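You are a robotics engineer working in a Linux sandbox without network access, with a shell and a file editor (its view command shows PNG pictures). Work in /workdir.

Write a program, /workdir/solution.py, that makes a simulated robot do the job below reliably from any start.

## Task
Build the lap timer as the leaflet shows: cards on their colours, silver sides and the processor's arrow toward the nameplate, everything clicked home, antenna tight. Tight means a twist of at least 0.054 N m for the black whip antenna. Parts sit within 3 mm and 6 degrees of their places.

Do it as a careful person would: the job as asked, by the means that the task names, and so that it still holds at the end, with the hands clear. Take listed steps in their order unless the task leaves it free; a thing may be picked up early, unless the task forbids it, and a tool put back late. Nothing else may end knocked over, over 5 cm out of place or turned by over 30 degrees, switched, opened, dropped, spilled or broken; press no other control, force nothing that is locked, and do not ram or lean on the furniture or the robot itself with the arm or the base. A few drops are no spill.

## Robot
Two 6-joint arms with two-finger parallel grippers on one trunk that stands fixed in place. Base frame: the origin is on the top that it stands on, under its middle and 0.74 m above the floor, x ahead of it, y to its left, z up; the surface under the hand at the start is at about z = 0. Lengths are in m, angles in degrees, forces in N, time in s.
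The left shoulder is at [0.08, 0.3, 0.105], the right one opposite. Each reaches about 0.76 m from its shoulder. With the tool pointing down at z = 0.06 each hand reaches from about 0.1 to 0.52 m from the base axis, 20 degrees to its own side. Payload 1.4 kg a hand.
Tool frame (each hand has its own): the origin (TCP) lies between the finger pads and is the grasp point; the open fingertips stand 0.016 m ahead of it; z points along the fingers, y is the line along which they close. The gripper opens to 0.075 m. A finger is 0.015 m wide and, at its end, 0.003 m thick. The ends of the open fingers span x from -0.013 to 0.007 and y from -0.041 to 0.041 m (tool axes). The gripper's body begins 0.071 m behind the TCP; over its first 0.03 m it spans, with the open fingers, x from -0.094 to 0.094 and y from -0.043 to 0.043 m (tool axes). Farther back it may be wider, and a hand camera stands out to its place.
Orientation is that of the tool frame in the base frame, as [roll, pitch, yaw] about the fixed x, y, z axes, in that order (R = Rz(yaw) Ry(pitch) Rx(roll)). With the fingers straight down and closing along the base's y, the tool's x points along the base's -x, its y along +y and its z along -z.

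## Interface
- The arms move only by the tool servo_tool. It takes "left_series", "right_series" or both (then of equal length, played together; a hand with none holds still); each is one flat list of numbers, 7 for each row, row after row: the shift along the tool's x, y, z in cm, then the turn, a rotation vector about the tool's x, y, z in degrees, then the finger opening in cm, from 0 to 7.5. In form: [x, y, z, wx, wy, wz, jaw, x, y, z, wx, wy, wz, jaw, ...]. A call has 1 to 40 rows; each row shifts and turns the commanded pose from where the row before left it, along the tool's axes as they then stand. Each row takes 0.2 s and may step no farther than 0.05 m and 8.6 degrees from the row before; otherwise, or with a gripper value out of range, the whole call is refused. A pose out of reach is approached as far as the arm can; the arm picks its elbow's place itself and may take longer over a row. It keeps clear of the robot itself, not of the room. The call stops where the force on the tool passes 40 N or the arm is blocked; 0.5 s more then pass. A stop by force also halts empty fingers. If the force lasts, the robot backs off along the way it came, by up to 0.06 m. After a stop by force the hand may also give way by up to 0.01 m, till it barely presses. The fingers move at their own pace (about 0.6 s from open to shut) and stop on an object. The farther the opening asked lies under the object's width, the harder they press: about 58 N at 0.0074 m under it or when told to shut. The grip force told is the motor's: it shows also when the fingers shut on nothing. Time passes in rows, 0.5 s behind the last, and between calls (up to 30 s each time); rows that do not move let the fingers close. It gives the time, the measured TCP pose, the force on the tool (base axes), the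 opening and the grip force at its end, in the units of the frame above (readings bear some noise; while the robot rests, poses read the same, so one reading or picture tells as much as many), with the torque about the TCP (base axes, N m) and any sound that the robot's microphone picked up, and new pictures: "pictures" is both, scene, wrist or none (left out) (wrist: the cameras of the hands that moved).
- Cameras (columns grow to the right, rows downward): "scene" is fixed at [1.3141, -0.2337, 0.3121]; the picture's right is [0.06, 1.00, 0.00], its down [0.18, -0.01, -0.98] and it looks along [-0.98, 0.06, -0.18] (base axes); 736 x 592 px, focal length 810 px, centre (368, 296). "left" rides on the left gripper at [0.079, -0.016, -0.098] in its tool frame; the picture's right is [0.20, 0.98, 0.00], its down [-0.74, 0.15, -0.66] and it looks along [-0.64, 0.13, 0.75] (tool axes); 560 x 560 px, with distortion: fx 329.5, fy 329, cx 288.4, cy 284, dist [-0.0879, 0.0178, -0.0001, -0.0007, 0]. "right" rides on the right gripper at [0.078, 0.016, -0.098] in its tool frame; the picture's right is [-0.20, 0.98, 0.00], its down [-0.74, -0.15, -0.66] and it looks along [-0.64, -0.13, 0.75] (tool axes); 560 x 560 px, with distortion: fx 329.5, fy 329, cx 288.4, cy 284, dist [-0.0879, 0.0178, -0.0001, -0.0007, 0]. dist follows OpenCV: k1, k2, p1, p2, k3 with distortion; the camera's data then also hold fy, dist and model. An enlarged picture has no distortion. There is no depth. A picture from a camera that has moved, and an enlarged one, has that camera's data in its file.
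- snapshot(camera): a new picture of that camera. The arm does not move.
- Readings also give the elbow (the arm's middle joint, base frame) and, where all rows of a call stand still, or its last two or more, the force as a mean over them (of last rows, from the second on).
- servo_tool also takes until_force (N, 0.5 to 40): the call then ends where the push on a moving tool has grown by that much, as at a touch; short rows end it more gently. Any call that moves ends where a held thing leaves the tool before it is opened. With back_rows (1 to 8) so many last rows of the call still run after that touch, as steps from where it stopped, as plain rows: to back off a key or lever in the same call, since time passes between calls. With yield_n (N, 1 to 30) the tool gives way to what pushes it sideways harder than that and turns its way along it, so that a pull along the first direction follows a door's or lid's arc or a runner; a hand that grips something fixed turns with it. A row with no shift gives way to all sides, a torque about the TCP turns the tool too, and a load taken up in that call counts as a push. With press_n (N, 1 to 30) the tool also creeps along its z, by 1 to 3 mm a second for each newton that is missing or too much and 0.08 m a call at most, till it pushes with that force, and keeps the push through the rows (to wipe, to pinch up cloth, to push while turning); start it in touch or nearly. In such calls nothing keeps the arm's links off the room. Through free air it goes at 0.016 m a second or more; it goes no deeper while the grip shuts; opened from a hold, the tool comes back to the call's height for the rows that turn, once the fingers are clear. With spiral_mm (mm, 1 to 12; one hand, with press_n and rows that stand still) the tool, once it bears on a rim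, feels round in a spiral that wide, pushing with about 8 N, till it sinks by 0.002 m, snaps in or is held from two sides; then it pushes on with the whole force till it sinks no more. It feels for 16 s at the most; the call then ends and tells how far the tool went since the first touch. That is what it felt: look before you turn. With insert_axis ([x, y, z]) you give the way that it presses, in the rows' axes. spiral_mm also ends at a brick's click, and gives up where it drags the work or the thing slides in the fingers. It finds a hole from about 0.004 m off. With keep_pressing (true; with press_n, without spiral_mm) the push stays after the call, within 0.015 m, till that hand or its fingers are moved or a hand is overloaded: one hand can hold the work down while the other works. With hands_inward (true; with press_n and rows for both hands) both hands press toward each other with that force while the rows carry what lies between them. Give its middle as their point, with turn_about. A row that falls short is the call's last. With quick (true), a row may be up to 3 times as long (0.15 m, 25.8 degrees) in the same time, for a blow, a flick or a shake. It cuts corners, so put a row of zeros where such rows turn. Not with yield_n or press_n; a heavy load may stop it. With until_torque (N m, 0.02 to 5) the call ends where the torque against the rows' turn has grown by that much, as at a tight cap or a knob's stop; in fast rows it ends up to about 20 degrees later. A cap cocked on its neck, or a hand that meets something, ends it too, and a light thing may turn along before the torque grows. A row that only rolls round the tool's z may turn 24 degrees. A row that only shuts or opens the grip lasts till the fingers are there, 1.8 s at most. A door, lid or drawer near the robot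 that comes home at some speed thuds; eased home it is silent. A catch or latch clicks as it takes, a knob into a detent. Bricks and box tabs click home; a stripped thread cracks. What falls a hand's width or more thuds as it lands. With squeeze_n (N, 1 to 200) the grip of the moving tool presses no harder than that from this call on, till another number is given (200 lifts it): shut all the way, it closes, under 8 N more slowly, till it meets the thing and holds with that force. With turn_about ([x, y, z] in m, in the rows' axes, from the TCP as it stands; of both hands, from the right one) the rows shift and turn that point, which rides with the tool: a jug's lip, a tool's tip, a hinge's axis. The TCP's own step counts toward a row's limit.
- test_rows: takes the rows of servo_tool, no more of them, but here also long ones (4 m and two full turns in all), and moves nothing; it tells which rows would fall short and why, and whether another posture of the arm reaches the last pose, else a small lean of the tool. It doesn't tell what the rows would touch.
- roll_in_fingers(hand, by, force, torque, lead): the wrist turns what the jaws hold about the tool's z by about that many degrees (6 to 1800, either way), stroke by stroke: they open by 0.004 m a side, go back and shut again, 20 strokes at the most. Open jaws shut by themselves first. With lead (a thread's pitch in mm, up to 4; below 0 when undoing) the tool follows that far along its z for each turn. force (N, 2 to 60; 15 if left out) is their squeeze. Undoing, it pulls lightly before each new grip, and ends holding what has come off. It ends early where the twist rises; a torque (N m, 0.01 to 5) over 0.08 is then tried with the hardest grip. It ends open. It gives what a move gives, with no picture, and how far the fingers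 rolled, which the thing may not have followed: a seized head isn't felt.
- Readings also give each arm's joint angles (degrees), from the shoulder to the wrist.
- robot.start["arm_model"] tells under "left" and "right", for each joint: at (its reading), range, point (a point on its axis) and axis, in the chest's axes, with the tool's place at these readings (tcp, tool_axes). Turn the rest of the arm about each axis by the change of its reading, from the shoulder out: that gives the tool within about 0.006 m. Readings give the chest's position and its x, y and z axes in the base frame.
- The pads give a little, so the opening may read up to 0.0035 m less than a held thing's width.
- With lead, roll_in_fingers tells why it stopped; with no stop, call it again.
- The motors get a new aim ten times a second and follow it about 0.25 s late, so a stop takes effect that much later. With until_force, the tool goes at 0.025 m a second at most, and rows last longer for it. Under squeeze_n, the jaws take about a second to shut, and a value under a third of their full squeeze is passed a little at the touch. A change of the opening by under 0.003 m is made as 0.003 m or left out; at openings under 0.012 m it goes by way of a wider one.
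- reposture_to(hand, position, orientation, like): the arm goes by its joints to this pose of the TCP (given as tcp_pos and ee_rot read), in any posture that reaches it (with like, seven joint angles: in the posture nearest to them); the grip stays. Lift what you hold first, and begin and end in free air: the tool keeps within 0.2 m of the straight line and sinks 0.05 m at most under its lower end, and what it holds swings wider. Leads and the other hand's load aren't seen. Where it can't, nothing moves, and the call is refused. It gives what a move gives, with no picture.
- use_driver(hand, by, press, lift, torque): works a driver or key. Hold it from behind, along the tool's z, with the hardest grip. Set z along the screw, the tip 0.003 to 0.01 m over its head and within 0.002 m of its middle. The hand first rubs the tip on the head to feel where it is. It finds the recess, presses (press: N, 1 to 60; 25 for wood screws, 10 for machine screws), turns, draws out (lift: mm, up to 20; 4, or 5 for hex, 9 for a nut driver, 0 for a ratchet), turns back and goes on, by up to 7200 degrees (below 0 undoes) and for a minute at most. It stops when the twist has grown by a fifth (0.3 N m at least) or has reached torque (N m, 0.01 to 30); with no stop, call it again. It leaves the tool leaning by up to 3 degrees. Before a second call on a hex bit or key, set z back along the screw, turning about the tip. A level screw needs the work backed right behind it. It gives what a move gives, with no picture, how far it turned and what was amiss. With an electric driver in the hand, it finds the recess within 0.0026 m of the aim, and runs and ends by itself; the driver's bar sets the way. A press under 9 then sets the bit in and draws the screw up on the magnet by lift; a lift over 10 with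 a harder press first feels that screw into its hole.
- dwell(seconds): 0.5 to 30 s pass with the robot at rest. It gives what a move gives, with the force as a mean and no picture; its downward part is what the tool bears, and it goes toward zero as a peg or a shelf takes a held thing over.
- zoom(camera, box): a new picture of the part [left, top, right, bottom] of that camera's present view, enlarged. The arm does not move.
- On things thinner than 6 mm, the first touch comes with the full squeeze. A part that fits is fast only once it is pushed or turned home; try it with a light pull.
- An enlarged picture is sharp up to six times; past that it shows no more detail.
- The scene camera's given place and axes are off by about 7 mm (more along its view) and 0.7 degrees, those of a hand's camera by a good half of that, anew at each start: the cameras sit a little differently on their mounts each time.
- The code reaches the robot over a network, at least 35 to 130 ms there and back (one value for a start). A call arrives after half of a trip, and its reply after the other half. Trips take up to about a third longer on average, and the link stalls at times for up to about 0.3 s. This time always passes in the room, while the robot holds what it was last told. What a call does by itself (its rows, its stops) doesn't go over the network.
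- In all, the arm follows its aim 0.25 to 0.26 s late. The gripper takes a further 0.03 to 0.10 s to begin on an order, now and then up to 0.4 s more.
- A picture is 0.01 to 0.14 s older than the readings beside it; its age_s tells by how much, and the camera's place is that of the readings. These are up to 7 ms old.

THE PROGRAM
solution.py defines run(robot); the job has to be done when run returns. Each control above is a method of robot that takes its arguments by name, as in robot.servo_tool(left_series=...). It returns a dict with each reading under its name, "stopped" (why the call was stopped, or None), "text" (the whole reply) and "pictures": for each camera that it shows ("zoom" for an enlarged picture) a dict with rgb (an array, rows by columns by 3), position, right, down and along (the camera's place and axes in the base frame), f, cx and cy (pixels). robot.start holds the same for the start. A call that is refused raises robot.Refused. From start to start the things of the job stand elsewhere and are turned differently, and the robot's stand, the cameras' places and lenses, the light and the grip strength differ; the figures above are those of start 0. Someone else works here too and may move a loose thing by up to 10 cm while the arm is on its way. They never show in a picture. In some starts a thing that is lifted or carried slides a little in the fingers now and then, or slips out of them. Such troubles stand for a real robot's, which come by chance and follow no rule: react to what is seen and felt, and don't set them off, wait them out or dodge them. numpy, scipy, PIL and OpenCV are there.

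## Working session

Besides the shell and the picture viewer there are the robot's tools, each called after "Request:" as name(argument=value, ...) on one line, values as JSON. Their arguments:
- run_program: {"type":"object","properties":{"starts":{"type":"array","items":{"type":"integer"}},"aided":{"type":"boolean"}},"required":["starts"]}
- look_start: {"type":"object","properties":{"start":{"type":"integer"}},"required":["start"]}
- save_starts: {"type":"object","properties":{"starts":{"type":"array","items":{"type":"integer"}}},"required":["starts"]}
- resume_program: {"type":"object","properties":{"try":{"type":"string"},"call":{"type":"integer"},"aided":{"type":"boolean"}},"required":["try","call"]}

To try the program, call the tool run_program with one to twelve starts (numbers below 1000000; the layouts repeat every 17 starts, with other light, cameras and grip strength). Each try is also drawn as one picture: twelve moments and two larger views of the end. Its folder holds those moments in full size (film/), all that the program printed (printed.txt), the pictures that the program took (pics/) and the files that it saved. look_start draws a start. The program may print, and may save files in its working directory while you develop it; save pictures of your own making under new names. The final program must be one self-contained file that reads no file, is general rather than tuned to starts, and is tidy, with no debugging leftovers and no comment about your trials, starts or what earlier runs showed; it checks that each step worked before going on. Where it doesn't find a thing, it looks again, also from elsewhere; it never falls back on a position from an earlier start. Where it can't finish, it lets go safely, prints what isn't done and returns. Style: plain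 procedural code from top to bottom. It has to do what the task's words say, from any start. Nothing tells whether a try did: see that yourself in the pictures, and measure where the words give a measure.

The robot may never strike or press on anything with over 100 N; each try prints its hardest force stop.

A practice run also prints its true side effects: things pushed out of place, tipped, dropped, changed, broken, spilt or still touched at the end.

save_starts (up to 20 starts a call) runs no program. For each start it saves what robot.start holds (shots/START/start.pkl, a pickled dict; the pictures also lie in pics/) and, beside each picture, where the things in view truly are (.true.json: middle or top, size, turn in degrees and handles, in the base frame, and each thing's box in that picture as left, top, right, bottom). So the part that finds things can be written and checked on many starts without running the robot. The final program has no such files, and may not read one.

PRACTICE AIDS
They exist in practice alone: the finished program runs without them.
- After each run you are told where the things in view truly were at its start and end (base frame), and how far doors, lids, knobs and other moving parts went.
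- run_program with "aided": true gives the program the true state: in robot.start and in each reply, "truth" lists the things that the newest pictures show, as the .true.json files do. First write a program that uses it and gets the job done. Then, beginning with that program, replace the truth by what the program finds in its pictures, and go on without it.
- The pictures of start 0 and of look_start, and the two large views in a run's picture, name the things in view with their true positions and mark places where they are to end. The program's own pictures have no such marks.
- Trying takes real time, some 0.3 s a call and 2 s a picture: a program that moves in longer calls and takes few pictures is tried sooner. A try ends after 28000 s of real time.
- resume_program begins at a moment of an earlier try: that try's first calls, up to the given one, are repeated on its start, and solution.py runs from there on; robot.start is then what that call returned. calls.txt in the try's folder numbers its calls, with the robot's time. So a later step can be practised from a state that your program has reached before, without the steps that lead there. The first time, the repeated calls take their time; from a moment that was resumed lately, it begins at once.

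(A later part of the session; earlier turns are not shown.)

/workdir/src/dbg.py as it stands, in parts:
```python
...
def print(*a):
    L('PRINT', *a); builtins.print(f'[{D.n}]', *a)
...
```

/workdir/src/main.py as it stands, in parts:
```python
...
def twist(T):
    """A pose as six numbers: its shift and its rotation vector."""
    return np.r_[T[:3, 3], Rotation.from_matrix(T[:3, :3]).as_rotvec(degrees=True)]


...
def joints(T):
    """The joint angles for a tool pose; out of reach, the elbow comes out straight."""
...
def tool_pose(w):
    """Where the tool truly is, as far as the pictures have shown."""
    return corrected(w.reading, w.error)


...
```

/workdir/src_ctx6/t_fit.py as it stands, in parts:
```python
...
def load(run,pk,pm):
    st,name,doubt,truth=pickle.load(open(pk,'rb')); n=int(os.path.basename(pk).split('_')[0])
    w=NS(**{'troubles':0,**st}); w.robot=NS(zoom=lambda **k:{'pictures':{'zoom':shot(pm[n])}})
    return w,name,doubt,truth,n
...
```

```bash
cd /workdir/src; cat dbg.py; cat ../build.sh ../lg.sh; cat probe.py; cat t_plan.py; cat t_fit.py; ls /workdir /workdir/tries 2>/dev/null | head -100
```

```text
# ======================================================================== debugging tail
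import pickle, time, os, sys, traceback, builtins
np.set_printoptions(precision=1, suppress=True, linewidth=220)
D = SimpleNamespace(n=0, depth=0, log=open('log.txt', 'w', buffering=1), view=None, fits=[], w=None, truth={}, names=None, k=0, sub=0)
os.makedirs('st', exist_ok=True)
TN = {'base': 'timer base', 'card stand': 'receiver stand', 'parts stand': 'small parts stand', 'leaflet': 'leaflet',
      'processor': 'purple processor board', 'cover': 'clear cover', 'log stick': 'orange log stick', 'antenna': 'black whip antenna',
      **{c + ' card': c + ' receiver card' for c in SLOTS}}
def L(*a):
    builtins.print('  ' * D.depth + ' '.join(map(str, a)), file=D.log)
def print(*a):
    L('PRINT', *a); builtins.print(f'[{D.n}]', *a)
def tw(T):
    return twist(T) * (1000, 1000, 1000, 1, 1, 1)
def pp(T):
    return f"({T[0,3]*1000:.0f},{T[1,3]*1000:.0f},{T[2,3]*1000:.0f} h{heading(T):.0f} s{slant(T):.0f})"
class Proxy:
    def __init__(s, r):
        s.r, s.start, s.Refused = r, r.start, r.Refused
    def __getattr__(s, name):
        def call(**k):
            D.n += 1; D.sub = 0
            try:
                r = getattr(s.r, name)(**k)
            except s.Refused as e:
                L(f'#{D.n} {name} REFUSED {e}'); raise
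            if 'truth' in r:
                t = r['truth']
                D.truth.update(t if isinstance(t, dict) else {x['name']: x for x in t})
            if name == 'servo_tool':
                rows = np.array(k['right_series']).reshape(-1, 7)
                o = {a: b for a, b in k.items() if a != 'right_series'}
                L(f"#{D.n} t{r['time_s']:.0f} {len(rows)}r {rows[:,:6].sum(0)*(10,10,10,1,1,1)} j{rows[-1,6]*10:.0f} {o or ''} -> {pp(read_pose(r))} g{r['right_finger_gap']*1000:.1f} F{np.array(r['right_contact_force'])} Mz{r['right_wrist_torque'][2]:.2f} sl{slack(read_pose(r)):.0f}",
                  r.get('heard') or '', r['stopped'] or '')
            return r
        return call
def traced(name, show=lambda *a, **k: '', top=False):
    f = globals()[name]
    def g(w, *a, **k):
        D.w = w
        if top and D.depth == 0 and D.names:
            pickle.dump((snapshot(w), D.names, D.truth), open(f's{D.n}.pkl', 'wb'))
        L(f'>{name}', show(w, *a, **k), f'@{D.n}' if top else ''); D.depth += 1; t0 = time.process_time()
        try:
            return f(w, *a, **k)
        except Exception as e:
            if not isinstance(e, (RuntimeError, LookupError)) or isinstance(e, (KeyError, IndexError)):
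                L(traceback.format_exc())
            raise
        finally:
            D.depth -= 1
            if name.startswith('plan') and time.process_time() - t0 > 2: L(f'  cpu {time.process_time() - t0:.1f}')
    globals()[name] = g
_fit = fit
def fit(view, T, solids, others, expected, leeway):
    r = _fit(view, T, solids, others, expected, leeway)
    D.fits.append((view, T, solids, others, expected, leeway, *r))
    return r
def overlay(tag):
    if not D.fits: return
    view, T, solids, others, expected, lee, seen, q = max(D.fits, key=lambda f: f[-1])
    im = np.clip(view.rgb, 0, 255).astype(np.uint8)[..., ::-1].copy()
    for P, col in ((expected, (255, 128, 0)), (seen, (0, 0, 255))):
        e = outline(view, P, solids, others, 7)
        if P is seen and len(e.points):
            off, sh = edge_offsets(view, e, 3); ok = sh & (np.abs(off) < 1.5)
        for i, p in enumerate(e.pixels):
            cv2.circle(im, tuple((p * 16).astype(int)), 14, (0, 255, 0) if P is seen and ok[i] else col, -1, cv2.LINE_AA, 4)
    cv2.putText(im, f'{D.n} {tag} {q:.2f}', (4, 18), 0, 0.6, (255, 0, 255), 2)
    D.sub += 1
    cv2.imwrite(f"v{D.n:04d}_{tag.replace(' ', '')}{D.sub if D.sub > 1 else ''}.jpg", im, [1, 85])
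def raw(view):
    return dict(rgb=np.clip(view.rgb, 0, 255).astype(np.uint8), f=view.f, centre=view.centre, reading=view.reading, camera=view.camera)
def vs_truth(w, name):
    t = D.truth.get(TN[name])
    if not t: return ''
    T = pose_of(w, name); ref = 'base' if name != 'base' and 'base' in w.carrier and w.carrier[name] in ('base', 'hand') else None
    pts = corners(SHAPES[name]); c = apply(T, (pts.min(0) + pts.max(0))[None] / 2)[0]
    if ref and TN[ref] in D.truth:
        b = D.truth[TN[ref]]; B = shift(*b['centre'][:2]) @ spin(Z, b['yaw'])
        tc = apply(inv(B), np.array([t['centre']]))[0]; c = apply(inv(pose_of(w, ref)), c[None])[0]
        return f"| inbase est {c*1000} true {tc*1000} yaw {heading(inv(pose_of(w, ref)) @ T):.1f}/{(t['yaw']-b['yaw']+180)%360-180:.1f} tilt {slant(T):.1f}/{t['tilt']}"
    return f"| err {(c - t['centre'])*1000} yaw {(heading(T)-t['yaw']+180)%360-180:.1f} tilt {slant(T):.1f}/{t['tilt']}"
_measure = measure
def snapshot(w):
    state = {x: y for x, y in vars(w).items() if x != 'robot'}
    state['reply'] = {x: y for x, y in state['reply'].items() if x not in ('pictures', 'truth', 'text')}
    state['lens'] = {**w.lens, 'rgb': np.zeros((560, 1, 1), np.uint8)}; state['blocked'] = w.blocked.astype(bool)
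    return state
def measure(w, view, name, doubt):
    D.fits = []; before = inv(tool_pose(w)) @ pose_of(w, name); drift = w.drift
    pickle.dump(({**snapshot(w), 'blocked': None, 'lane': []}, name, doubt, D.truth), open(f"st/{D.n}_{name}.pkl", 'wb'))
    ok = _measure(w, view, name, doubt)
    L(f"#{D.n} look {name} d{doubt*1000:.0f} dr{drift:.2f} q", *(f'{f[-1]:.2f}' for f in D.fits), 'OK' if ok else 'FAIL',
      tw(inv(before) @ inv(tool_pose(w)) @ pose_of(w, name)), vs_truth(w, name))
    overlay(name)
    return ok
_find = find
def find(w, name, overview):
    D.fits = []; pickle.dump(({**snapshot(w), 'blocked': None, 'lane': []}, name, None, D.truth), open(f"st/{D.n}_f{name}.pkl", 'wb'))
    ok = _find(w, name, overview)
    if D.fits:
        L(f"#{D.n} find {name} q", *(f'{f[-1]:.2f}' for f in D.fits), f'FOUND {pp(pose_of(w, name))} {vs_truth(w, name)}' if ok else '')
        overlay('f' + name)
    return ok
_calibrate = calibrate
def calibrate(w):
    D.fits = []; m = w.mount; _calibrate(w); overlay('cal'); L('calibrate', [round(float(max(f[-1] for f in D.fits[i:i + 7])), 2) for i in range(0, len(D.fits), 7)], tw(w.mount @ inv(m)))
_plan_move = plan_move
def plan_move(w, name, to_base):
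    r = _plan_move(w, name, to_base)
    L(f'grasp {r[0][:3,3]*1000} lean {lean_of(r[0]):.0f} z{r[0][:3,2]*10} w{r[1]*1000:.0f} -> {r[2]} {pp(r[3])}')
    return r
_plan_slide = plan_slide
def plan_slide(w, names):
    r = _plan_slide(w, names); L('slide', len(r), pp(r[0]), pp(r[-1])); return r
_survey = survey
def survey(w):
    _survey(w)
    L('error', tw(w.error), 'blocked', w.blocked.sum())
    cv2.imwrite('map.png', np.dstack([w.blocked * 255, (room_map(surroundings(w), np.zeros(MAP_SIZE)) < 0) * 255, 0 * w.blocked]).astype(np.uint8)[::-1, ::-1])
_install = install
def install(w, names):
    D.names = list(names)
    if STOP and STOP(w, names): raise LookupError('debug stop')
    return _install(w, names)
for n_ in ('search', 'move_part', 'bring_base', 'screw_home', 'confirm'):
    traced(n_, lambda w, *a: a if a and isinstance(a[0], str) else '', True)
for n_ in ('survey', 'pull_cover', 'slide_base', 'back_off', 'withdraw', 'let_go', 'plan_slide'):
    traced(n_)
for n_ in ('grip', 'close_in', 'lift', 'put', 'plan_move', 'press_home'):
    traced(n_, lambda w, *a: a[0])
traced('travel', lambda w, T: pp(T))
STOP, RESUME = None, None
_run = run
def run(robot):
    robot = Proxy(robot); t0 = time.process_time()
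    if not RESUME:
        _run(robot)
    else:
        state, remaining, D.truth = pickle.load(open(f'/workdir/runs/{RESUME[0]}/s{RESUME[1]}.pkl', 'rb'))
        w = SimpleNamespace(**state, robot=robot); D.n = RESUME[1]; w.reply = {**w.reply, **robot.start}
        try:
            while remaining and install(w, remaining):
                print(f'The {remaining.pop(0)} is home.')
        except LookupError as e:
            print(e)
        withdraw(w)
    builtins.print(f'calls {D.n} cpu {time.process_time() - t0:.0f}')
#!/bin/bash
# build.sh [tail.py]  -> solution.py
cd /workdir/src; cat a_geometry.py b_vision.py c_motion.py d_plan.py e_steps.py > /workdir/src/main.py
cp /workdir/src/main.py /workdir/solution.py
for t in "$@"; do cat /workdir/src/$t >> /workdir/solution.py; done
python3 -c "import ast;ast.parse(open('/workdir/solution.py').read())"; wc -l /workdir/solution.py
#!/bin/bash
# lg.sh run from to [pattern-to-drop]
awk -v a=$2 -v b=$3 '{ if (match($0,/#[0-9]+/)) n=substr($0,RSTART+1,RLENGTH-1)+0; if (n>=a && n<=b) print }' /workdir/runs/$1/log.txt | grep -v settled | grep -vE "${4:-zzzz}" | sed -E 's/^ +//; s/ +/ /g; s/\[ /[/g; s/-0\.( |\])/0\1/g; s/\.( |\])/\1/g; s/, .insert_axis.: [^}]*//' | cut -c1-190
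def run(robot):
    robot = Proxy(robot); D.n = 372
    state, _, _, D.truth = pickle.load(open('/workdir/runs/029_start45/st/372_antenna.pkl', 'rb'))
    w = SimpleNamespace(**state, robot=robot); w.reply = {**w.reply, **robot.start}; w.blocked = np.zeros(MAP_SIZE)
    for i in range(8):
        d = -tool_pose(w)[2, :3] * 0.2
        send(w, [[*d, 0, 0, 0, 0]] * 1)
        L(w.reply['right_joint angles'], w.reply['text'][-200:] if i == 3 else '')
        look(w, 'base'); L(D.truth['black whip antenna']['centre'], vs_truth(w, 'antenna'))
"""kinematic mock: whole flow with perfect sight. usage: t_plan.py v|q layout..."""
import pickle,sys,time,json,glob,numpy as np,traceback
import main as m
from types import SimpleNamespace as NS
from scipy.spatial.transform import Rotation
np.set_printoptions(precision=1,suppress=True,linewidth=200)
NAMES={'base':'timer base','card stand':'receiver stand','parts stand':'small parts stand','leaflet':'leaflet','processor':'purple processor board','cover':'clear cover'}
def pp(T): return f"({T[0,3]*1000:.0f},{T[1,3]*1000:.0f},{T[2,3]*1000:.0f} h{m.heading(T):.0f} s{m.slant(T):.0f} r{m.polar(T)[0]*1000:.0f})"
O={k:getattr(m,k) for k in dir(m) if callable(getattr(m,k))}
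def world(n):
    w,t=pickle.load(open(f'/workdir/pics/w{n}.pkl','rb'))
    w.error=np.eye(4); w.lost=set(); w.reading=m.read_pose(w.reply); w.clicked=False; w.ease=0.55; w.troubles=0; w.fast=set()
    for k,v in NAMES.items():
        old=w.local.get(k); pts=m.corners(m.SHAPES[k]); c=(pts.min(0)+pts.max(0))/2
        T=m.spin(2,t[v]['yaw'])
        if t[v]['tilt']>2 and old is not None and n!=5: T=m.frame((0,0,0),old[:3,:3])
        T=m.shift(*t[v]['centre'][:2]-m.apply(T,c[None])[0,:2],-m.apply(T,pts)[:,2].min())@T
        w.carrier[k]='table'; w.local[k]=T
    return w
def test(n,verbose):
    w=world(n); S=NS(cmd=m.read_pose(w.reply),width=0,strokes=0,calls=0,rows=0,pics=0,worst=(1,''),ctx='',minslack=(99,''))
    class Refused(Exception): pass
    def servo_tool(right_series,**o):
        rows=np.array(right_series).reshape(-1,7); S.calls+=1; S.rows+=len(rows)
        for r in rows:
            assert np.linalg.norm(r[:3])<=5 and np.linalg.norm(r[3:6])<=(24 if abs(r[3])+abs(r[4])+np.linalg.norm(r[:3])<1e-3 else 8.6),r
            S.cmd=S.cmd@m.untwist(r[:6]*(.01,.01,.01,1,1,1))
            sl=m.slack(S.cmd)
            if sl<S.minslack[0]: S.minslack=(round(float(sl),1),S.ctx)
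        T=m.tool_at(np.clip(m.joints(S.cmd),m.LOWEST,m.HIGHEST)); S.cmd=T
        S.strokes+='until_torque' in o
        return {**w.reply,'right_tcp_pos':T[:3,3],'right_ee_rot':Rotation.from_matrix(T[:3,:3]).as_euler('xyz',degrees=True),'right_finger_gap':max(rows[-1,6]/100,S.width if rows[-1,6]==0 else 0),
           'heard':'snap' if o.get('press_n',0)>9 else '','stopped':'torque' if 'until_torque' in o and S.strokes>3 else None}
    w.robot=NS(servo_tool=servo_tool,Refused=Refused)
    def look(w,name,doubt=0,focus=None):
        S.pics+=1
        if name=='antenna' and w.carrier[name]=='base': w.local[name]=m.PARTS[name].seats[0]
        return True
    m.look=look; m.picture=lambda *a:None; m.measure=lambda *a:True
    def close_in(w,name,grasp,width,focus=None): S.width=width; return O['close_in'](w,name,grasp,width,focus)
    def let_go(w): S.width=0; return O['let_go'](w)
    m.close_in=close_in; m.let_go=let_go
    ev=[]
    def E(s):
        ev.append(s)
        if verbose: print('   ',s)
    def put(w,name,host,seat):
        S.ctx='put '+name; g=np.linalg.inv(w.local[name])
        E(f"put {name} lean{np.degrees(np.arcsin(g[2,0])):.0f}/{m.lean_of(g):.0f} w{w.width*1000:.0f} {host}"+(pp(seat) if host=='table' else '')); return O['put'](w,name,host,seat)
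    def grip(w,name,grasp,*a):
        S.ctx='grip '+name
        if verbose: E(f"grip {name} {grasp[:3,3]*1000} lean{m.lean_of(m.pose_of(w,name)@grasp):.0f} at {pp(m.pose_of(w,name))}")
        return O['grip'](w,name,grasp,*a)
    def slide_base(w,path):
        O['slide_base'](w,path); E(f"slide {len(path)} {pp(path[0])}->{pp(m.pose_of(w,'base'))} goal {pp(path[-1])}")
    def pull_cover(w):
        S.ctx='pull'; O['pull_cover'](w); E('pull '+pp(m.pose_of(w,'cover')))
    m.put=put; m.grip=grip; m.slide_base=slide_base; m.pull_cover=pull_cover; m.print=lambda *a:E('!!'+' '.join(map(str,a)))
    t0=time.time(); rem=list(m.PARTS)
    try:
        while rem and m.install(w,rem): rem.pop(0)
        m.withdraw(w)
    except Exception: traceback.print_exc()
    print(n,'left',rem,'%.0fs'%(time.time()-t0),'calls',S.calls,'rows',S.rows,'pics',S.pics,'slack',S.minslack)
    if not verbose: print('    '+'; '.join(e for e in ev if not (e.startswith('put') and e.endswith('base') and int(e.split('/')[1].split()[0])<=8 and (' w8 ' in e or 'card' not in e))))
if __name__=='__main__':
    for i in map(int,sys.argv[2:]): test(i,sys.argv[1]=='v')
"""replay saved measurements. t_fit.py all run... | one run call[:name] ..."""
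import sys,os,glob,json,pickle,numpy as np,cv2
from types import SimpleNamespace as NS
import main as m
np.set_printoptions(precision=1,suppress=True,linewidth=200)
TN={'base':'timer base','card stand':'receiver stand','parts stand':'small parts stand','leaflet':'leaflet','processor':'purple processor board','cover':'clear cover','log stick':'orange log stick','antenna':'black whip antenna',**{c+' card':c+' receiver card' for c in m.SLOTS}}
def picmap(run):
    R=f'/workdir/runs/{run}'; calls=[int(l.split()[0]) for l in open(R+'/calls.txt') if l.split()[-1]=='zoom']
    fs=sorted(glob.glob(R+'/pics/*_zoom.png'),key=lambda f:int(os.path.basename(f).split('_')[0]))
    return dict(zip(calls[-len(fs):],fs))
def shot(f):
    s=json.load(open(f[:-4]+'.json')); s['rgb']=cv2.imread(f)[...,::-1].copy(); return s
def load(run,pk,pm):
    st,name,doubt,truth=pickle.load(open(pk,'rb')); n=int(os.path.basename(pk).split('_')[0])
    w=NS(**{'troubles':0,**st}); w.robot=NS(zoom=lambda **k:{'pictures':{'zoom':shot(pm[n])}})
    return w,name,doubt,truth,n
FITS=[]; _fit=m.fit
def fit(view,T,solids,others,expected,leeway):
    r=_fit(view,T,solids,others,expected,leeway); FITS.append((view,solids,others,expected,*r)); return r
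m.fit=fit
def overlay(tag):
    view,solids,others,expected,seen,q=max(FITS,key=lambda f:f[-1])
    im=np.clip(view.rgb,0,255).astype(np.uint8)[...,::-1].copy()
    for P,col in ((expected,(255,128,0)),(seen,(0,0,255))):
        e=m.outline(view,P,solids,others,7)
        if P is seen and len(e.points): off,sh=m.edge_offsets(view,e,3); ok=sh&(np.abs(off)<1.5)
        for i,p in enumerate(e.pixels): cv2.circle(im,tuple((p*16).astype(int)),14,(0,255,0) if P is seen and ok[i] else col,-1,cv2.LINE_AA,4)
    cv2.putText(im,f'{tag} {q:.2f}',(4,18),0,0.6,(255,0,255),2); return im
def err(w,name,truth):
    t=truth.get(TN[name]); T=m.pose_of(w,name); pts=m.corners(m.SHAPES[name]); c=m.apply(T,(pts.min(0)+pts.max(0))[None]/2)
    if not t: return np.full(4,np.nan)
    if name!='base' and w.carrier[name] in ('base','hand'):
        b=truth[TN['base']]; B=m.shift(*b['centre'][:2])@m.spin(2,b['yaw']); e=m.apply(np.linalg.inv(m.pose_of(w,'base')),c)[0]
        if np.abs(e[:2]).max()>0.11 or w.drift>0.3: return np.full(4,np.nan)
        return np.r_[(e-m.apply(np.linalg.inv(B),np.array([t['centre']]))[0])*1000,m.slant(T)-t['tilt']]
    return np.r_[np.nan,np.nan,np.nan,m.slant(T)-t['tilt']]
def one(run,pk,pm):
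    w,name,doubt,truth,n=load(run,pk,pm); FITS.clear(); view=m.picture(w); before=np.linalg.inv(m.tool_pose(w))@m.pose_of(w,name)
    ok=m.measure(w,view,name,doubt)
    d=m.twist(np.linalg.inv(before)@np.linalg.inv(m.tool_pose(w))@m.pose_of(w,name))*(1e3,1e3,1e3,1,1,1)
    return NS(run=run,n=n,name=name,carrier=w.carrier[name],ok=ok,q=max(f[-1] for f in FITS),qs=[round(float(f[-1]),2) for f in FITS],d=d,e=err(w,name,truth),w=w)
if __name__=='__main__':
    if sys.argv[1]=='one':
        ims=[]
        for a in sys.argv[2:]:
            if 'start' in a: run=a; pm=picmap(run); continue
            for pk in sorted(glob.glob(f"/workdir/runs/{run}/st/{a.split(':')[0]}_{(a.split(':')+[''])[1]}*.pkl")):
                r=one(run,pk,pm); print(r.n,r.name,r.carrier,r.ok,r.qs,r.d,r.e); ims.append(overlay(f'{r.n} {r.name}'))
        while len(ims)%3: ims.append(ims[0]*0)
        im=np.vstack([np.hstack(ims[i:i+3]) for i in range(0,len(ims),3)]); cv2.imwrite('/workdir/pics/m.png',cv2.resize(im,None,fx=1400/im.shape[1],fy=1400/im.shape[1],interpolation=cv2.INTER_AREA))
    else:
        out=[]
        for run in sys.argv[3:]:
            pm=picmap(run)
            for pk in glob.glob(f'/workdir/runs/{run}/st/*.pkl'):
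                if os.path.basename(pk).split('_')[1][0]=='f': continue
                r=one(run,pk,pm); del r.w; out.append(r)
        pickle.dump(out,open(sys.argv[2],'wb'))
/workdir:
build.sh
dev
inh.py
lg.sh
mont.py
pics
pr.py
runs
shots
solution.py
src
src_ctx5
src_ctx6
start0
tab.py
```

```bash
cd /workdir; cp -r src src_ctx7; cd src; ../lg.sh 029_start46 175 215; python3 t_fit.py one 029_start46 189 191 193 197
```

```text
#175 t187 3r [6 4.4 20.6 -1.1 0.3 0 ] j24 -> (270,-123,72 h173 s174) g24.1 F[0.3 0 1.9] Mz0.00 sl27 
#176 look blue card d1 dr0.25 q 0.79 OK [-0.5 0.9 -0.2 0 -0.2 0.1] | err [3.3 -13.1 -0.1] yaw -0.1 tilt 0.2/0
>close_in blue card 
#177 t189 5r [2.6 0.7 24.6 0.2 0.1 -0.3] j24 -> (269,-122,47 h173 s174) g24.1 F[0.7 -0.6 0 ] Mz0.06 sl33 
#178 look blue card d1 dr0.25 q 0.76 OK [-0.3 -0.1 -0.4 0 0.1 0.1] | err [3.3 -13.1 -0.2] yaw -0.1 tilt 0.1/0
#179 t190 1r [0 0 0 0 0 0] j0 -> (269,-123,46 h173 s174) g7.0 F[-1.3 -0.8 0.1] Mz0.02 sl32 
>lift blue card 
#180 t192 5r [-1.6 -0.6 -15.9 0 0 0 ] j0 -> (269,-122,58 h173 s174) g7.0 F[-0.2 -0.6 -1.4] Mz0.02 sl29 
#181 t193 3r [-1.5 -0.6 -14.9 0 0 0 ] j0 -> (269,-122,73 h173 s174) g7.0 F[0.6 -0.5 -0.4] Mz-0.01 sl26 
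#182 look blue card d2 dr0.28 q 0.62 0.62 OK [0 0 0 0 0 0] | inbase est [114.6 118.6 51.5] true [130.6 127.6 52 ] yaw -96.4/-97.0 tilt 0.1/0
>plan_move blue card 
grasp [-3.2 -0.1 39.6] lean 7 z[1.3 0 -9.9] w8 -> base (-24,19,24 h0 s0)
>put blue card 
>travel (366,-276,121 h-93 s173) 
#183 t200 31r [4 -164.5 -108.9 -3.8 -8.9 -97 ] j0 -> (360,-269,187 h-89 s166) g7.0 F[-4.1 0.9 -4.5] Mz-0.07 sl10 
#184 t202 4r [8.5 -5.3 66.6 -12.4 2.1 1.6] j0 -> (371,-267,125 h-90 s173) g7.0 F[1.3 -0.2 2.5] Mz0.01 sl10 
#185 t203 2r [1.6 -0.7 4 -0.5 0.1 0.3] j0 -> (372,-269,122 h-91 s173) g7.0 F[-0.5 0.4 0.9] Mz-0.04 sl11 
#186 look base d5 dr1.00 q 0.53 0.53 0.54 OK [-0.5 -1.9 -1.8 0 -0.1 -0.4] | err [-5.7 1.4 -0.1] yaw -0.9 tilt 0.0/0
#187 look blue card d2 dr0.15 q 0.56 0.57 0.60 0.47 0.49 0.34 0.28 0.15 0.17 OK [0 0 0 0 0 0] | inbase est [-24.1 21.1 102 ] true [-12.8 22.6 102 ] yaw 0.1/0.0 tilt 0.5/1
#188 t205 5r [2.9 -3 24.3 -0.4 0.3 0.2] j0 -> (375,-268,97 h-91 s173) g7.0 F[-0.1 0.9 0.6] Mz0.01 sl16 
#189 look base d1 dr0.26 q 0.51 0.52 0.54 OK [-1.7 -0.3 -0.3 0 0.6 -0.1] | err [-5.6 1.2 -0.1] yaw -0.9 tilt 0.0/0
#189 look blue card d2 dr0.15 q 0.64 0.64 OK [0 0 0 0 0 0] | inbase est [-22.6 18.3 77.1] true [-12.7 18.6 77 ] yaw 0.2/0.0 tilt 0.7/0
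#190 t207 4r [3.4 0.1 19 0.1 0.7 0.2] j0 -> (374,-270,77 h-91 s173) g7.0 F[-4.6 0 0.1] Mz-0.02 sl20 
#191 look base d1 dr0.24 q 0.53 0.53 0.52 OK [-1.3 -0.3 0.1 0 0.3 0 ] | err [-5.5 0.9 -0.1] yaw -0.9 tilt 0.0/0
#191 look blue card d2 dr0.15 q 0.70 0.70 OK [0 0 0 0 0 0] | inbase est [-23.4 19.5 57.1] true [-13.7 20.5 57 ] yaw 0.0/-1.0 tilt 0.6/0
#192 t209 2r [0.9 -0.6 4.1 0.3 0.5 0 ] j0 -> (374,-270,71 h-91 s174) g7.0 F[1.1 -0.1 0.4] Mz0.00 sl22 
#193 look base d1 dr0.18 q 0.54 0.54 0.53 OK [-0.7 0.3 0.4 0.1 0.1 0 ] | err [-5.6 0.6 -0.1] yaw -0.8 tilt 0.0/0
#193 look blue card d2 dr0.15 q 0.68 0.68 OK [0 0 0 0 0 0] | inbase est [-23.3 19.8 51 ] true [-15.7 20.5 51 ] yaw -0.0/-1.0 tilt 0.2/1
#194 t211 2r [0.6 -0.8 -0.9 -0.1 0.2 0 ] j0 -> (374,-270,71 h-91 s174) g7.0 F[-6 -2 -2.1] Mz0.04 sl21 
#195 look base d1 dr0.17 q 0.56 0.56 0.56 OK [-0.5 0.1 -0.1 0.1 0.1 0.1] | err [-5.6 0.4 -0.1] yaw -0.8 tilt 0.0/0
#195 look blue card d2 dr0.15 q 0.68 0.68 OK [0 0 0 0 0 0] | inbase est [-23.4 19.4 50.8] true [-16.7 19.4 51 ] yaw -0.2/-1.0 tilt 0.3/1
#196 t213 4r [1.4 -0.7 6.9 0 -0.3 -0.2] j0 -> (375,-271,68 h-91 s174) g7.0 F[0.9 0.8 2.3] Mz-0.04 sl22 
#197 look base d1 dr0.17 q 0.56 0.56 0.59 OK [-0.7 -0.3 0.1 0 -0.1 -0.1] | err [-5.5 0 -0.1] yaw -0.9 tilt 0.0/0
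#197 look blue card d2 dr0.15 q 0.70 0.70 OK [0 0 0 0 0 0] | inbase est [-23 18.6 47.7] true [-16.7 19.4 48 ] yaw -0.0/-1.0 tilt 0.3/1
>press_home blue card 
#198 t216 8r [0 0 0 0 0 0] j0 {'press_n': 4} -> (375,-271,68 h-91 s174) g7.0 F[5.3 0.2 6.7] Mz-0.03 sl23 
#199 t218 8r [0 0 0 0 0 0] j0 {'press_n': 10} -> (374,-271,68 h-91 s174) g7.0 F[-0.6 -0.3 9 ] Mz-0.01 sl24 
#200 t220 8r [0 0 0 0 0 0] j0 {'press_n': 16} -> (374,-272,67 h-91 s174) g7.0 F[-0.1 1.2 16.3] Mz0.03 sl24 
#201 t222 8r [0 0 0 0 0 0] j0 {'press_n': 22} -> (374,-272,67 h-91 s174) g7.0 F[-1.9 0.2 21.2] Mz0.06 sl25 
#202 t224 8r [0 0 0 0 0 0] j0 {'press_n': 27} -> (373,-272,63 h-91 s174) g7.0 F[-3.1 0.5 25.3] Mz0.09 sl27 
#203 t226 8r [0 0 0 0 0 0] j0 {'press_n': 30} -> (371,-272,62 h-92 s174) g7.0 F[-4.8 -0.3 29.4] Mz0.15 sl27 
#204 t229 8r [0 0 0 0 0 0] j0 {'press_n': 30} -> (371,-272,62 h-92 s174) g7.0 F[-4.5 0.3 32.1] Mz0.12 sl27 
#205 t231 8r [0 0 0 0 0 0] j0 {'press_n': 1} -> (374,-272,67 h-92 s174) g7.0 F[-5.4 -0.3 9.1] Mz-0.01 sl25 
PRINT blue card: the blue card has not clicked
>back_off 
#206 t232 5r [-2 0 -19.9 0 0 0 ] j0 -> (374,-273,72 h-91 s174) g7.0 F[-3.5 0.7 -0.5] Mz-0.05 sl22 
>move_part ('blue card', True) @206
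>plan_move blue card 
grasp [-3.2 -0.1 39.6] lean 7 z[1.3 0 -9.9] w8 -> base (-24,19,24 h0 s0)
>put blue card 
>travel (367,-277,121 h-93 s173) 
#207 t234 3r [-5.3 1.2 -48 -0.8 -0.2 0.1] j0 -> (375,-272,117 h-91 s174) g7.0 F[-4.3 -0.5 -3.2] Mz0.00 sl10 
#208 t235 2r [-0.1 1.5 -3.1 0.9 -0.4 0 ] j0 -> (374,-272,119 h-91 s174) g7.0 F[0.9 0.3 0.4] Mz0.01 sl11 
#209 look base d5 dr0.54 q 0.84 OK [-5.4 0.8 0.4 0.3 -0.7 0.1] | err [-5.9 -4.8 -0.1] yaw -0.8 tilt 0.0/0
#210 look blue card d2 dr0.15 q 0.64 0.63 OK [0 0 0 0 0 0] | inbase est [-16.7 19.3 98.1] true [-16.7 19.4 99 ] yaw -0.0/-1.0 tilt 0.7/1
#211 t237 4r [9.9 -1.1 19.7 -0.3 -0.8 0 ] j0 -> (374,-279,101 h-91 s173) g7.0 F[0.8 0 0.8] Mz0.03 sl14 
#212 look base d1 dr0.24 q 0.81 OK [0.1 0.1 0 0.1 0.1 -0.1] | err [-5.9 -4.7 -0.1] yaw -0.8 tilt 0.0/0
#212 look blue card d2 dr0.15 q 0.67 0.67 OK [0 0 0 0 0 0] | inbase est [-23.7 19.9 79.9] true [-23.7 20.2 81 ] yaw -0.1/-1.0 tilt 0.2/0
#213 t238 4r [2.9 -1.9 21.9 0 0.2 -0.1] j0 -> (375,-279,80 h-91 s173) g7.0 F[-0.5 0.3 0.5] Mz-0.02 sl19 
#214 look base d1 dr0.24 q 0.80 OK [0.1 -0.2 -0.1 -0.1 0.2 0 ] | err [-5.8 -4.6 -0.1] yaw -0.8 tilt 0.0/0
#214 look blue card d2 dr0.15 q 0.65 0.65 OK [0 0 0 0 0 0] | inbase est [-24.5 18.6 59.3] true [-24.7 19.2 60 ] yaw -0.0/-1.0 tilt 0.4/0
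#215 t240 2r [0.1 0.1 6.5 -0.2 0.4 0 ] j0 -> (374,-279,73 h-92 s173) g7.0 F[-0.1 0.4 2.6] Mz-0.02 sl21 
189 base table True [0.51, 0.52, 0.54] [-1.7 -0.3 -0.3 -0.   0.6 -0.1] [nan nan nan  0.]
189 blue card hand True [0.64, 0.64] [-0.  0.  0. -0. -0.  0.] [-10.   -0.3   0.1   0.7]
191 base table True [0.53, 0.53, 0.52] [-1.3 -0.3  0.1 -0.   0.3  0. ] [nan nan nan  0.]
191 blue card hand True [0.7, 0.7] [ 0.  0.  0.  0.  0. -0.] [-9.7 -1.   0.1  0.6]
193 base table True [0.54, 0.54, 0.53] [-0.7  0.3  0.4  0.1  0.1  0. ] [nan nan nan  0.]
193 blue card hand True [0.68, 0.68] [ 0.  0.  0.  0. -0. -0.] [-7.5 -0.6  0.  -0.8]
197 base table True [0.56, 0.56, 0.59] [-0.7 -0.3  0.1 -0.  -0.1 -0.1] [nan nan nan  0.]
197 blue card hand True [0.7, 0.7] [ 0.  0.  0. -0.  0.  0.] [-6.3 -0.8 -0.3 -0.7]
```

View /workdir/pics/m.png

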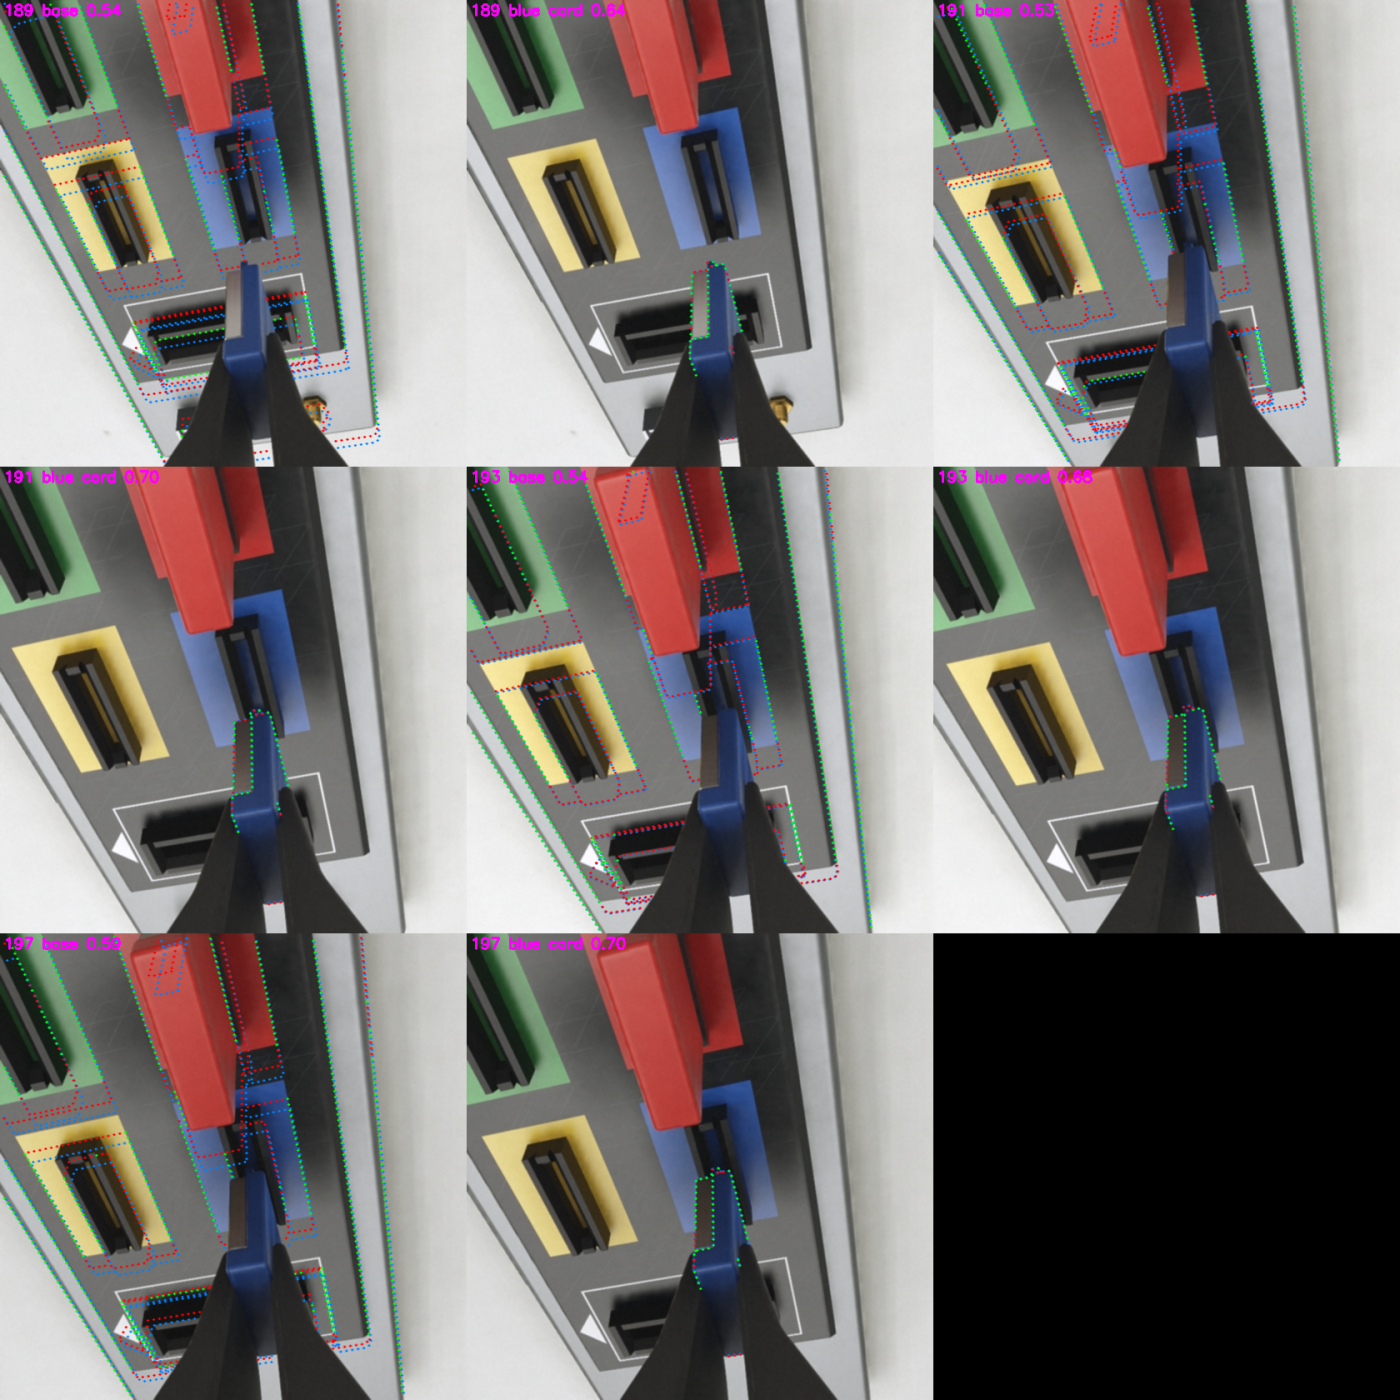

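```bash
cd /workdir; grep -n "PRINT\|^slide\|slide [0-9]" runs/029_start46/log.txt | head -20; ./lg.sh 029_start46 60 100 | head -70; python3 - <<'E'
import json,glob
for n in range(17):
    fs=glob.glob(f'/workdir/shots/{n}/pics/*scene*.true.json')
    if not fs: continue
    t=json.load(open(fs[0])); t=t if isinstance(t,dict) else {x['name']:x for x in t}
    t=t.get('things',t)
    if isinstance(t,list): t={x['name']:x for x in t}
    p=t.get('purple processor board'); c=t.get('clear cover')
    print(n,p and (p['centre'],p['yaw'],p['tilt']), c and (c['centre'],c['tilt']))
E
```

```text
61:    slide 12 (530,-28,0 h88 s0) (390,-248,0 h88 s0)
85:PRINT red card: cannot centre the fingers on the base
93:    slide 12 (533,-29,0 h87 s0) (393,-249,0 h87 s0)
113:PRINT red card: the fingers have not closed on the base as they should
121:    slide 12 (533,-29,0 h87 s0) (393,-249,0 h87 s0)
216:PRINT The red card is home.
271:PRINT blue card: the blue card has not clicked
306:PRINT The blue card is home.
374:PRINT The yellow card is home.
439:PRINT The green card is home.
503:PRINT The processor is home.
512:PRINT cover: the cover is not where it was
626:PRINT The cover is home.
684:PRINT The log stick is home.
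830:PRINT The antenna is home.
836:PRINT The lap timer is built.
#60 t62 7r [-34.4 10.1 51.4 -5.9 -0.4 -10.5] j26 -> (518,-84,77 h-95 s159) g26.1 F[-7.3 -3.6 -0.8] Mz-0.01 sl-3 
#61 look base d5 dr1.00 q 0.52 0.86 OK [-3 -4 11.6 -0.2 -0.2 -0.5] | err [-7.7 -4.3 -0.1] yaw -0.6 tilt 0.0/0
#62 t63 4r [-16 -4.3 25 -2.1 -0.1 -3.2] j26 -> (516,-77,69 h-93 s159) g26.1 F[6.1 2.1 -0.5] Mz0.01 sl-5 
#63 look base d1 dr0.22 q 0.85 OK [0.4 -0.5 1 -0.1 -0.1 0 ] | err [-7.5 -4.2 -0.1] yaw -0.6 tilt 0.0/0
>close_in base 
#64 t65 6r [-14.3 -7.4 34.7 -0.9 -0.4 -2.2] j26 -> (519,-55,38 h-91 s159) g26.1 F[4.1 2 -0.2] Mz-0.01 sl-5 
#65 look base d1 dr0.34 q 0.77 OK [-2.6 2.7 -2.7 0.6 0.2 -0.1] | err [-8 -4.7 -0.1] yaw -0.7 tilt 0.0/0
#66 t66 2r [-0.5 -1.1 0.6 -0.8 0.3 0.2] j26 -> (522,-54,40 h-91 s158) g26.1 F[4.2 2.5 0.9] Mz0.00 sl-7 
#67 look base d1 dr0.16 q 0.75 OK [0.8 -1.6 2.6 -0.4 -0.2 0 ] | err [-7.3 -4.3 -0.1] yaw -0.6 tilt 0.0/0
#68 t68 2r [-1.2 -1.6 -0.3 -0.8 0.3 0.2] j26 -> (520,-54,40 h-91 s158) g26.1 F[-0.5 -0.9 -0.2] Mz-0.03 sl-3 
#69 look base d1 dr0.16 q 0.80 OK [0.9 -1.5 0.3 0 0 0 ] | err [-6.5 -3.9 -0.1] yaw -0.6 tilt 0.0/0
#70 t69 2r [-2.2 -4.6 0.3 -0.8 0.3 0.2] j26 -> (520,-54,40 h-91 s158) g26.1 F[-1.4 -1.7 0.3] Mz0.00 sl-3 
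#71 look base d1 dr0.16 q 0.80 OK [0 0 0 0 0 0] | err [-6.5 -3.9 -0.1] yaw -0.6 tilt 0.0/0
#72 t70 2r [-2.1 -4.5 0.3 -0.8 0.3 0.2] j26 -> (520,-54,41 h-91 s158) g26.1 F[-2 -1.6 -0.7] Mz-0.01 sl-3 
#73 look base d1 dr0.16 q 0.80 OK [-0.1 0 0 0 0 0 ] | err [-6.5 -3.9 -0.1] yaw -0.6 tilt 0.0/0
#74 t71 2r [-2 -4.5 0.3 -0.8 0.3 0.2] j26 -> (520,-54,41 h-91 s158) g26.1 F[-2.4 -2 -0.9] Mz0.02 sl-4 
#75 look base d1 dr0.16 q 0.80 OK [0 0 0 0 0 0] | err [-6.5 -3.9 -0.1] yaw -0.6 tilt 0.0/0
#76 t72 2r [-1.9 -4.5 0.4 -0.8 0.3 0.2] j26 -> (520,-54,41 h-91 s158) g26.1 F[-2 -0.9 -0.7] Mz0.08 sl-4 
#77 look base d1 dr0.16 q 0.80 OK [0 -0.1 -0.1 0 0 0 ] | err [-6.5 -3.9 -0.1] yaw -0.6 tilt 0.0/0
PRINT red card: cannot centre the fingers on the base
>back_off 
>let_go 
#78 t73 1r [0 0 0 0 0 0] j26 -> (520,-54,41 h-91 s158) g26.1 F[-1.5 -1.7 -1.1] Mz0.04 sl-4 
#79 t74 4r [0.5 0.6 -18 0 0 0 ] j26 -> (521,-57,63 h-90 s158) g26.1 F[-3.5 -1.2 0.5] Mz-0.04 sl-9 
#80 t75 3r [-4.2 0.3 -23.1 0 0 0 ] j26 -> (512,-63,60 h-91 s159) g26.1 F[-1.6 -0.7 0 ] Mz-0.03 sl-9 
>bring_base @80
>plan_slide 
slide 12 (533,-29,0 h87 s0) (393,-249,0 h87 s0)
>slide_base 
>grip base 
>travel (512,-73,83 h-93 s158) 
#81 t77 3r [-2.5 -10.9 -23.7 0.4 -0.3 0 ] j26 -> (513,-64,62 h-91 s159) g26.1 F[-0.5 0.1 0.5] Mz-0.01 sl-11 
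#82 t78 3r [-2.3 -9.7 -21.4 0 -0.1 0.1] j26 -> (515,-65,65 h-91 s158) g26.1 F[2.8 1.8 -2.3] Mz0.00 sl-9 
#83 look base d5 dr0.41 q 0.11 0.83 OK [-6.1 6.9 -6.4 0.5 0.4 -0.3] | err [-11.7 -8.2 -0.1] yaw -0.9 tilt 0.0/0
#84 t79 2r [3.8 -3.8 7 -0.6 0.6 0.5] j26 -> (518,-65,60 h-91 s158) g26.1 F[2.2 1.2 0 ] Mz0.00 sl-7 
#85 look base d1 dr0.18 q 0.14 0.14 0.15 FAIL [0 0 0 0 0 0] | err [-11.7 -8.2 -0.1] yaw -0.9 tilt 0.0/0
#86 look base d5 dr0.18 q 0.13 0.82 OK [3.8 -7.5 6.1 -0.7 -0.3 0 ] | err [-5.1 -5.3 -0.1] yaw -0.9 tilt 0.0/0
>close_in base 
#87 t81 4r [-2.3 -7.3 21.9 -0.4 0.7 0.5] j26 -> (523,-61,57 h-91 s158) g26.1 F[-3.3 -1.9 0.7] Mz-0.01 sl-8 
#88 look base d1 dr0.19 q 0.79 OK [0.3 2.2 -1.2 0.2 0 0.2] | err [-5.9 -5.1 -0.1] yaw -0.8 tilt 0.0/0
#89 t82 4r [0.1 -0.7 19.2 -1.6 1.1 0.4] j26 -> (520,-60,44 h-91 s159) g26.1 F[2.7 1.2 0.7] Mz0.01 sl-10 
#90 look base d1 dr0.24 q 0.77 OK [0.5 1.6 0.7 -0.1 0 0.1] | err [-6.4 -4.9 -0.1] yaw -0.8 tilt 0.0/0
#91 t83 2r [-4.5 -2 5.7 -0.2 0 -0.1] j26 -> (527,-51,56 h-90 s157) g26.1 F[-1.3 -2 3.4] Mz0.06 sl-9 
#92 look base d1 dr0.27 q 0.11 0.11 0.13 FAIL [0 0 0 0 0 0] | err [-6.4 -4.9 -0.1] yaw -0.8 tilt 0.0/0
#93 look base d5 dr0.27 q 0.07 0.03 0.16 FAIL [0 0 0 0 0 0] | err [-6.4 -4.9 -0.1] yaw -0.8 tilt 0.0/0
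#94 look base d15 dr0.27 q 0.26 0.45 0.81 OK [1.6 -1.9 9.3 -2.5 -1.2 0 ] | err [-6.2 -4.1 -0.1] yaw -0.8 tilt 0.0/0
#95 t86 1r [0 0 0 0 0 0] j0 -> (523,-53,48 h-91 s158) g0.0 F[-1.2 0.4 1.5] Mz0.03 sl-9 
PRINT red card: the fingers have not closed on the base as they should
>back_off 
>let_go 
#96 t87 1r [0 0 0 0 0 0] j14 -> (521,-53,43 h-91 s158) g13.9 F[-0.3 -0.2 1.4] Mz0.06 sl-10 
#97 t88 4r [0.1 -0.1 -18 0 0 0 ] j14 -> (521,-53,43 h-91 s158) g13.9 F[0.2 0.1 1.5] Mz0.02 sl-10 
#98 t89 3r [-4.4 0.1 -23.4 1.2 -0.7 -0.5] j14 -> (521,-55,68 h-91 s157) g13.9 F[-3.8 -1.1 1 ] Mz-0.01 sl-9 
>bring_base @98
>plan_slide 
slide 12 (533,-29,0 h87 s0) (393,-249,0 h87 s0)
>slide_base 
>grip base 
>travel (492,-51,83 h177 s158) 
#99 t91 2r [-21.2 -3.3 -48.1 5 -2.7 -2 ] j46 -> (520,-57,110 h-89 s155) g46.1 F[1.3 1.5 -0.6] Mz-0.06 sl-10 
#100 t95 16r [13.8 35.6 15.2 26.6 4.9 85.7] j46 -> (498,-46,91 h-180 s157) g46.1 F[6.7 4.6 3 ] Mz0.05 sl20 
0 ([0.33, -0.183, 0.01], -152.0, 0) ([0.678, -0.165, 0.035], 0)
1 ([0.355, -0.043, 0.014], -40.0, 49) ([0.808, -0.15, 0.035], 0)
2 ([0.131, 0.009, 0.01], -78.0, 0) ([0.771, 0.002, 0.035], 0)
3 ([0.396, -0.082, 0.01], -161.0, 0) ([0.196, -0.448, 0.035], 0)
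4 ([0.506, -0.057, 0.01], 84.0, 0) ([0.774, -0.128, 0.035], 0)
5 ([0.292, 0.028, 0.013], 138.0, 10) ([0.74, -0.047, 0.035], 0)
6 ([0.218, 0.195, 0.01], 99.0, 0) ([0.759, 0.055, 0.035], 0)
7 ([0.114, 0.076, 0.01], 76.0, 0) ([0.496, -0.211, 0.035], 0)
8 ([0.442, -0.124, 0.01], 20.0, 0) ([0.534, -0.133, 0.035], 0)
9 ([0.365, 0.079, 0.01], 0.0, 0) ([0.768, 0.018, 0.035], 0)
10 ([0.482, -0.122, 0.01], -83.0, 0) ([0.695, -0.113, 0.035], 0)
11 ([0.291, -0.017, 0.01], -161.0, 0) ([0.181, -0.527, 0.035], 0)
12 ([0.378, 0.079, 0.01], 75.0, 0) ([0.759, -0.098, 0.035], 0)
13 ([0.25, 0.12, 0.01], -89.0, 0) ([0.658, -0.132, 0.035], 0)
14 ([0.23, 0.091, 0.01], -39.0, 0) ([0.716, -0.123, 0.035], 0)
15 ([0.59, 0.015, 0.01], 3.0, 0) ([0.739, -0.052, 0.035], 0)
16 ([0.346, -0.041, 0.016], -170.0, 19) ([0.763, -0.069, 0.035], 0)
```

```bash
cd /workdir/src; python3 - <<'E'
import pickle,numpy as np,main as m,glob
from types import SimpleNamespace as NS
np.set_printoptions(precision=1,suppress=True,linewidth=200)
for n in (61,63,65,69,77,88):
    st,name,d,t=pickle.load(open(f'/workdir/runs/029_start46/st/{n}_base.pkl','rb')); w=NS(**st)
    print(n,m.joints(w.reading),m.joints(m.tool_pose(w)),w.reply['right_joint angles'],m.twist(w.error)*(1e3,1e3,1e3,1,1,1))
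# distribution of joint differences over all runs
D=[]
for r in glob.glob('/workdir/runs/029_*'):
    e=[]
    for pk in glob.glob(r+'/st/*_base.pkl'):
        st,name,d,t=pickle.load(open(pk,'rb')); w=NS(**st)
        if w.drift<0.3: e.append(m.joints(w.reading)-m.joints(m.tool_pose(w)))
    e=np.array(e); print(r[-7:],np.median(e,0),e.std(0))
E
```

```text
61 [ 23.3  59.6  25.   85.7  71.1 -60.6] [ 23.   48.2  43.8  75.6  70.9 -58.5] [23.3, 60.6, 0.0, 23.0, 86.9, 71.1, -60.7] [  8.8   2.6 -14.8  -0.2  -2.7   1.6]
63 [ 24.1  61.2  24.1  85.9  70.9 -61.3] [ 24.1  48.8  47.4  72.5  70.8 -59.1] [24.0, 62.9, 0.0, 20.6, 87.8, 70.9, -61.4] [11.7  1.5 -3.4 -0.2 -2.3  1.4]
65 [ 26.   65.4  22.7  82.6  70.5 -61.4] [ 26.   52.6  47.4  68.4  70.4 -59.2] [26.0, 67.6, 0.0, 18.6, 85.2, 70.5, -61.5] [12.1  1.2 -2.6 -0.1 -2.2  1.4]
69 [ 26.1  63.6  25.9  80.9  70.5 -61.5] [ 26.2  52.1  47.9  67.8  70.5 -59.2] [26.0, 65.3, 0.0, 22.6, 82.7, 70.5, -61.5] [10.4  1.9 -2.  -0.  -2.4  1.3]
77 [ 26.1  63.7  25.8  81.   70.5 -61.5] [ 26.2  51.9  48.4  67.5  70.5 -59.2] [26.0, 65.3, 0.0, 22.5, 82.7, 70.5, -61.5] [11.2  1.8 -1.9 -0.  -2.4  1.3]
88 [ 25.1  63.   23.3  83.3  70.1 -62. ] [ 25.3  51.   46.2  69.8  70.  -59.7] [25.1, 65.6, 0.0, 18.1, 86.1, 70.1, -62.1] [10.   2.3 -2.1 -0.2 -2.3  1.3]
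start36 [-1.3 -0.  -0.1 -0.4 -0.7 -2.2] [0.3 0.5 0.6 0.3 0.6 1.1]
start35 [-1.7  2.8 -3.4  3.  -1.5 -2.2] [0.3 1.5 3.4 1.9 0.4 0.4]
start46 [-0.1  3.9 -4.8  3.8  0.4 -1.3] [0.6 3.3 7.3 4.  0.3 0.5]
start34 [-0.7 -1.9  2.2 -2.  -1.9  0.1] [0.3 0.5 0.9 0.6 0.3 0.4]
start45 [-1.1  0.3 -1.8  1.8 -1.4 -2. ] [0.4 0.5 0.3 0.2 0.2 0.5]
start40 [ 0.4  1.8 -2.   1.5  0.3 -0.2] [0.3 0.4 0.8 0.7 0.3 0.5]
start38 [ 0.6  2.2 -2.3  2.3  1.3 -0.9] [0.3 0.4 1.2 0.9 0.3 0.5]
start43 [ 0.1  1.8 -2.   1.2 -0.9  1.2] [0.5 0.9 2.  1.2 0.4 0.6]
start39 [ 1.5 -1.2  0.5 -2.6  2.8 -1.3] [0.4 1.  1.2 0.7 0.4 0.9]
start44 [ 0.4  2.6 -2.3  1.8  0.7 -0.5] [0.4 0.6 1.6 1.2 0.3 0.3]
start37 [ 0.4 -0.3  0.8  2.  -1.6  1.2] [0.9 0.8 0.7 0.7 0.4 1.5]
start50 [-0.2  2.6 -2.2  2.   1.3 -0.5] [0.3 0.2 0.9 0.8 0.2 0.2]
```

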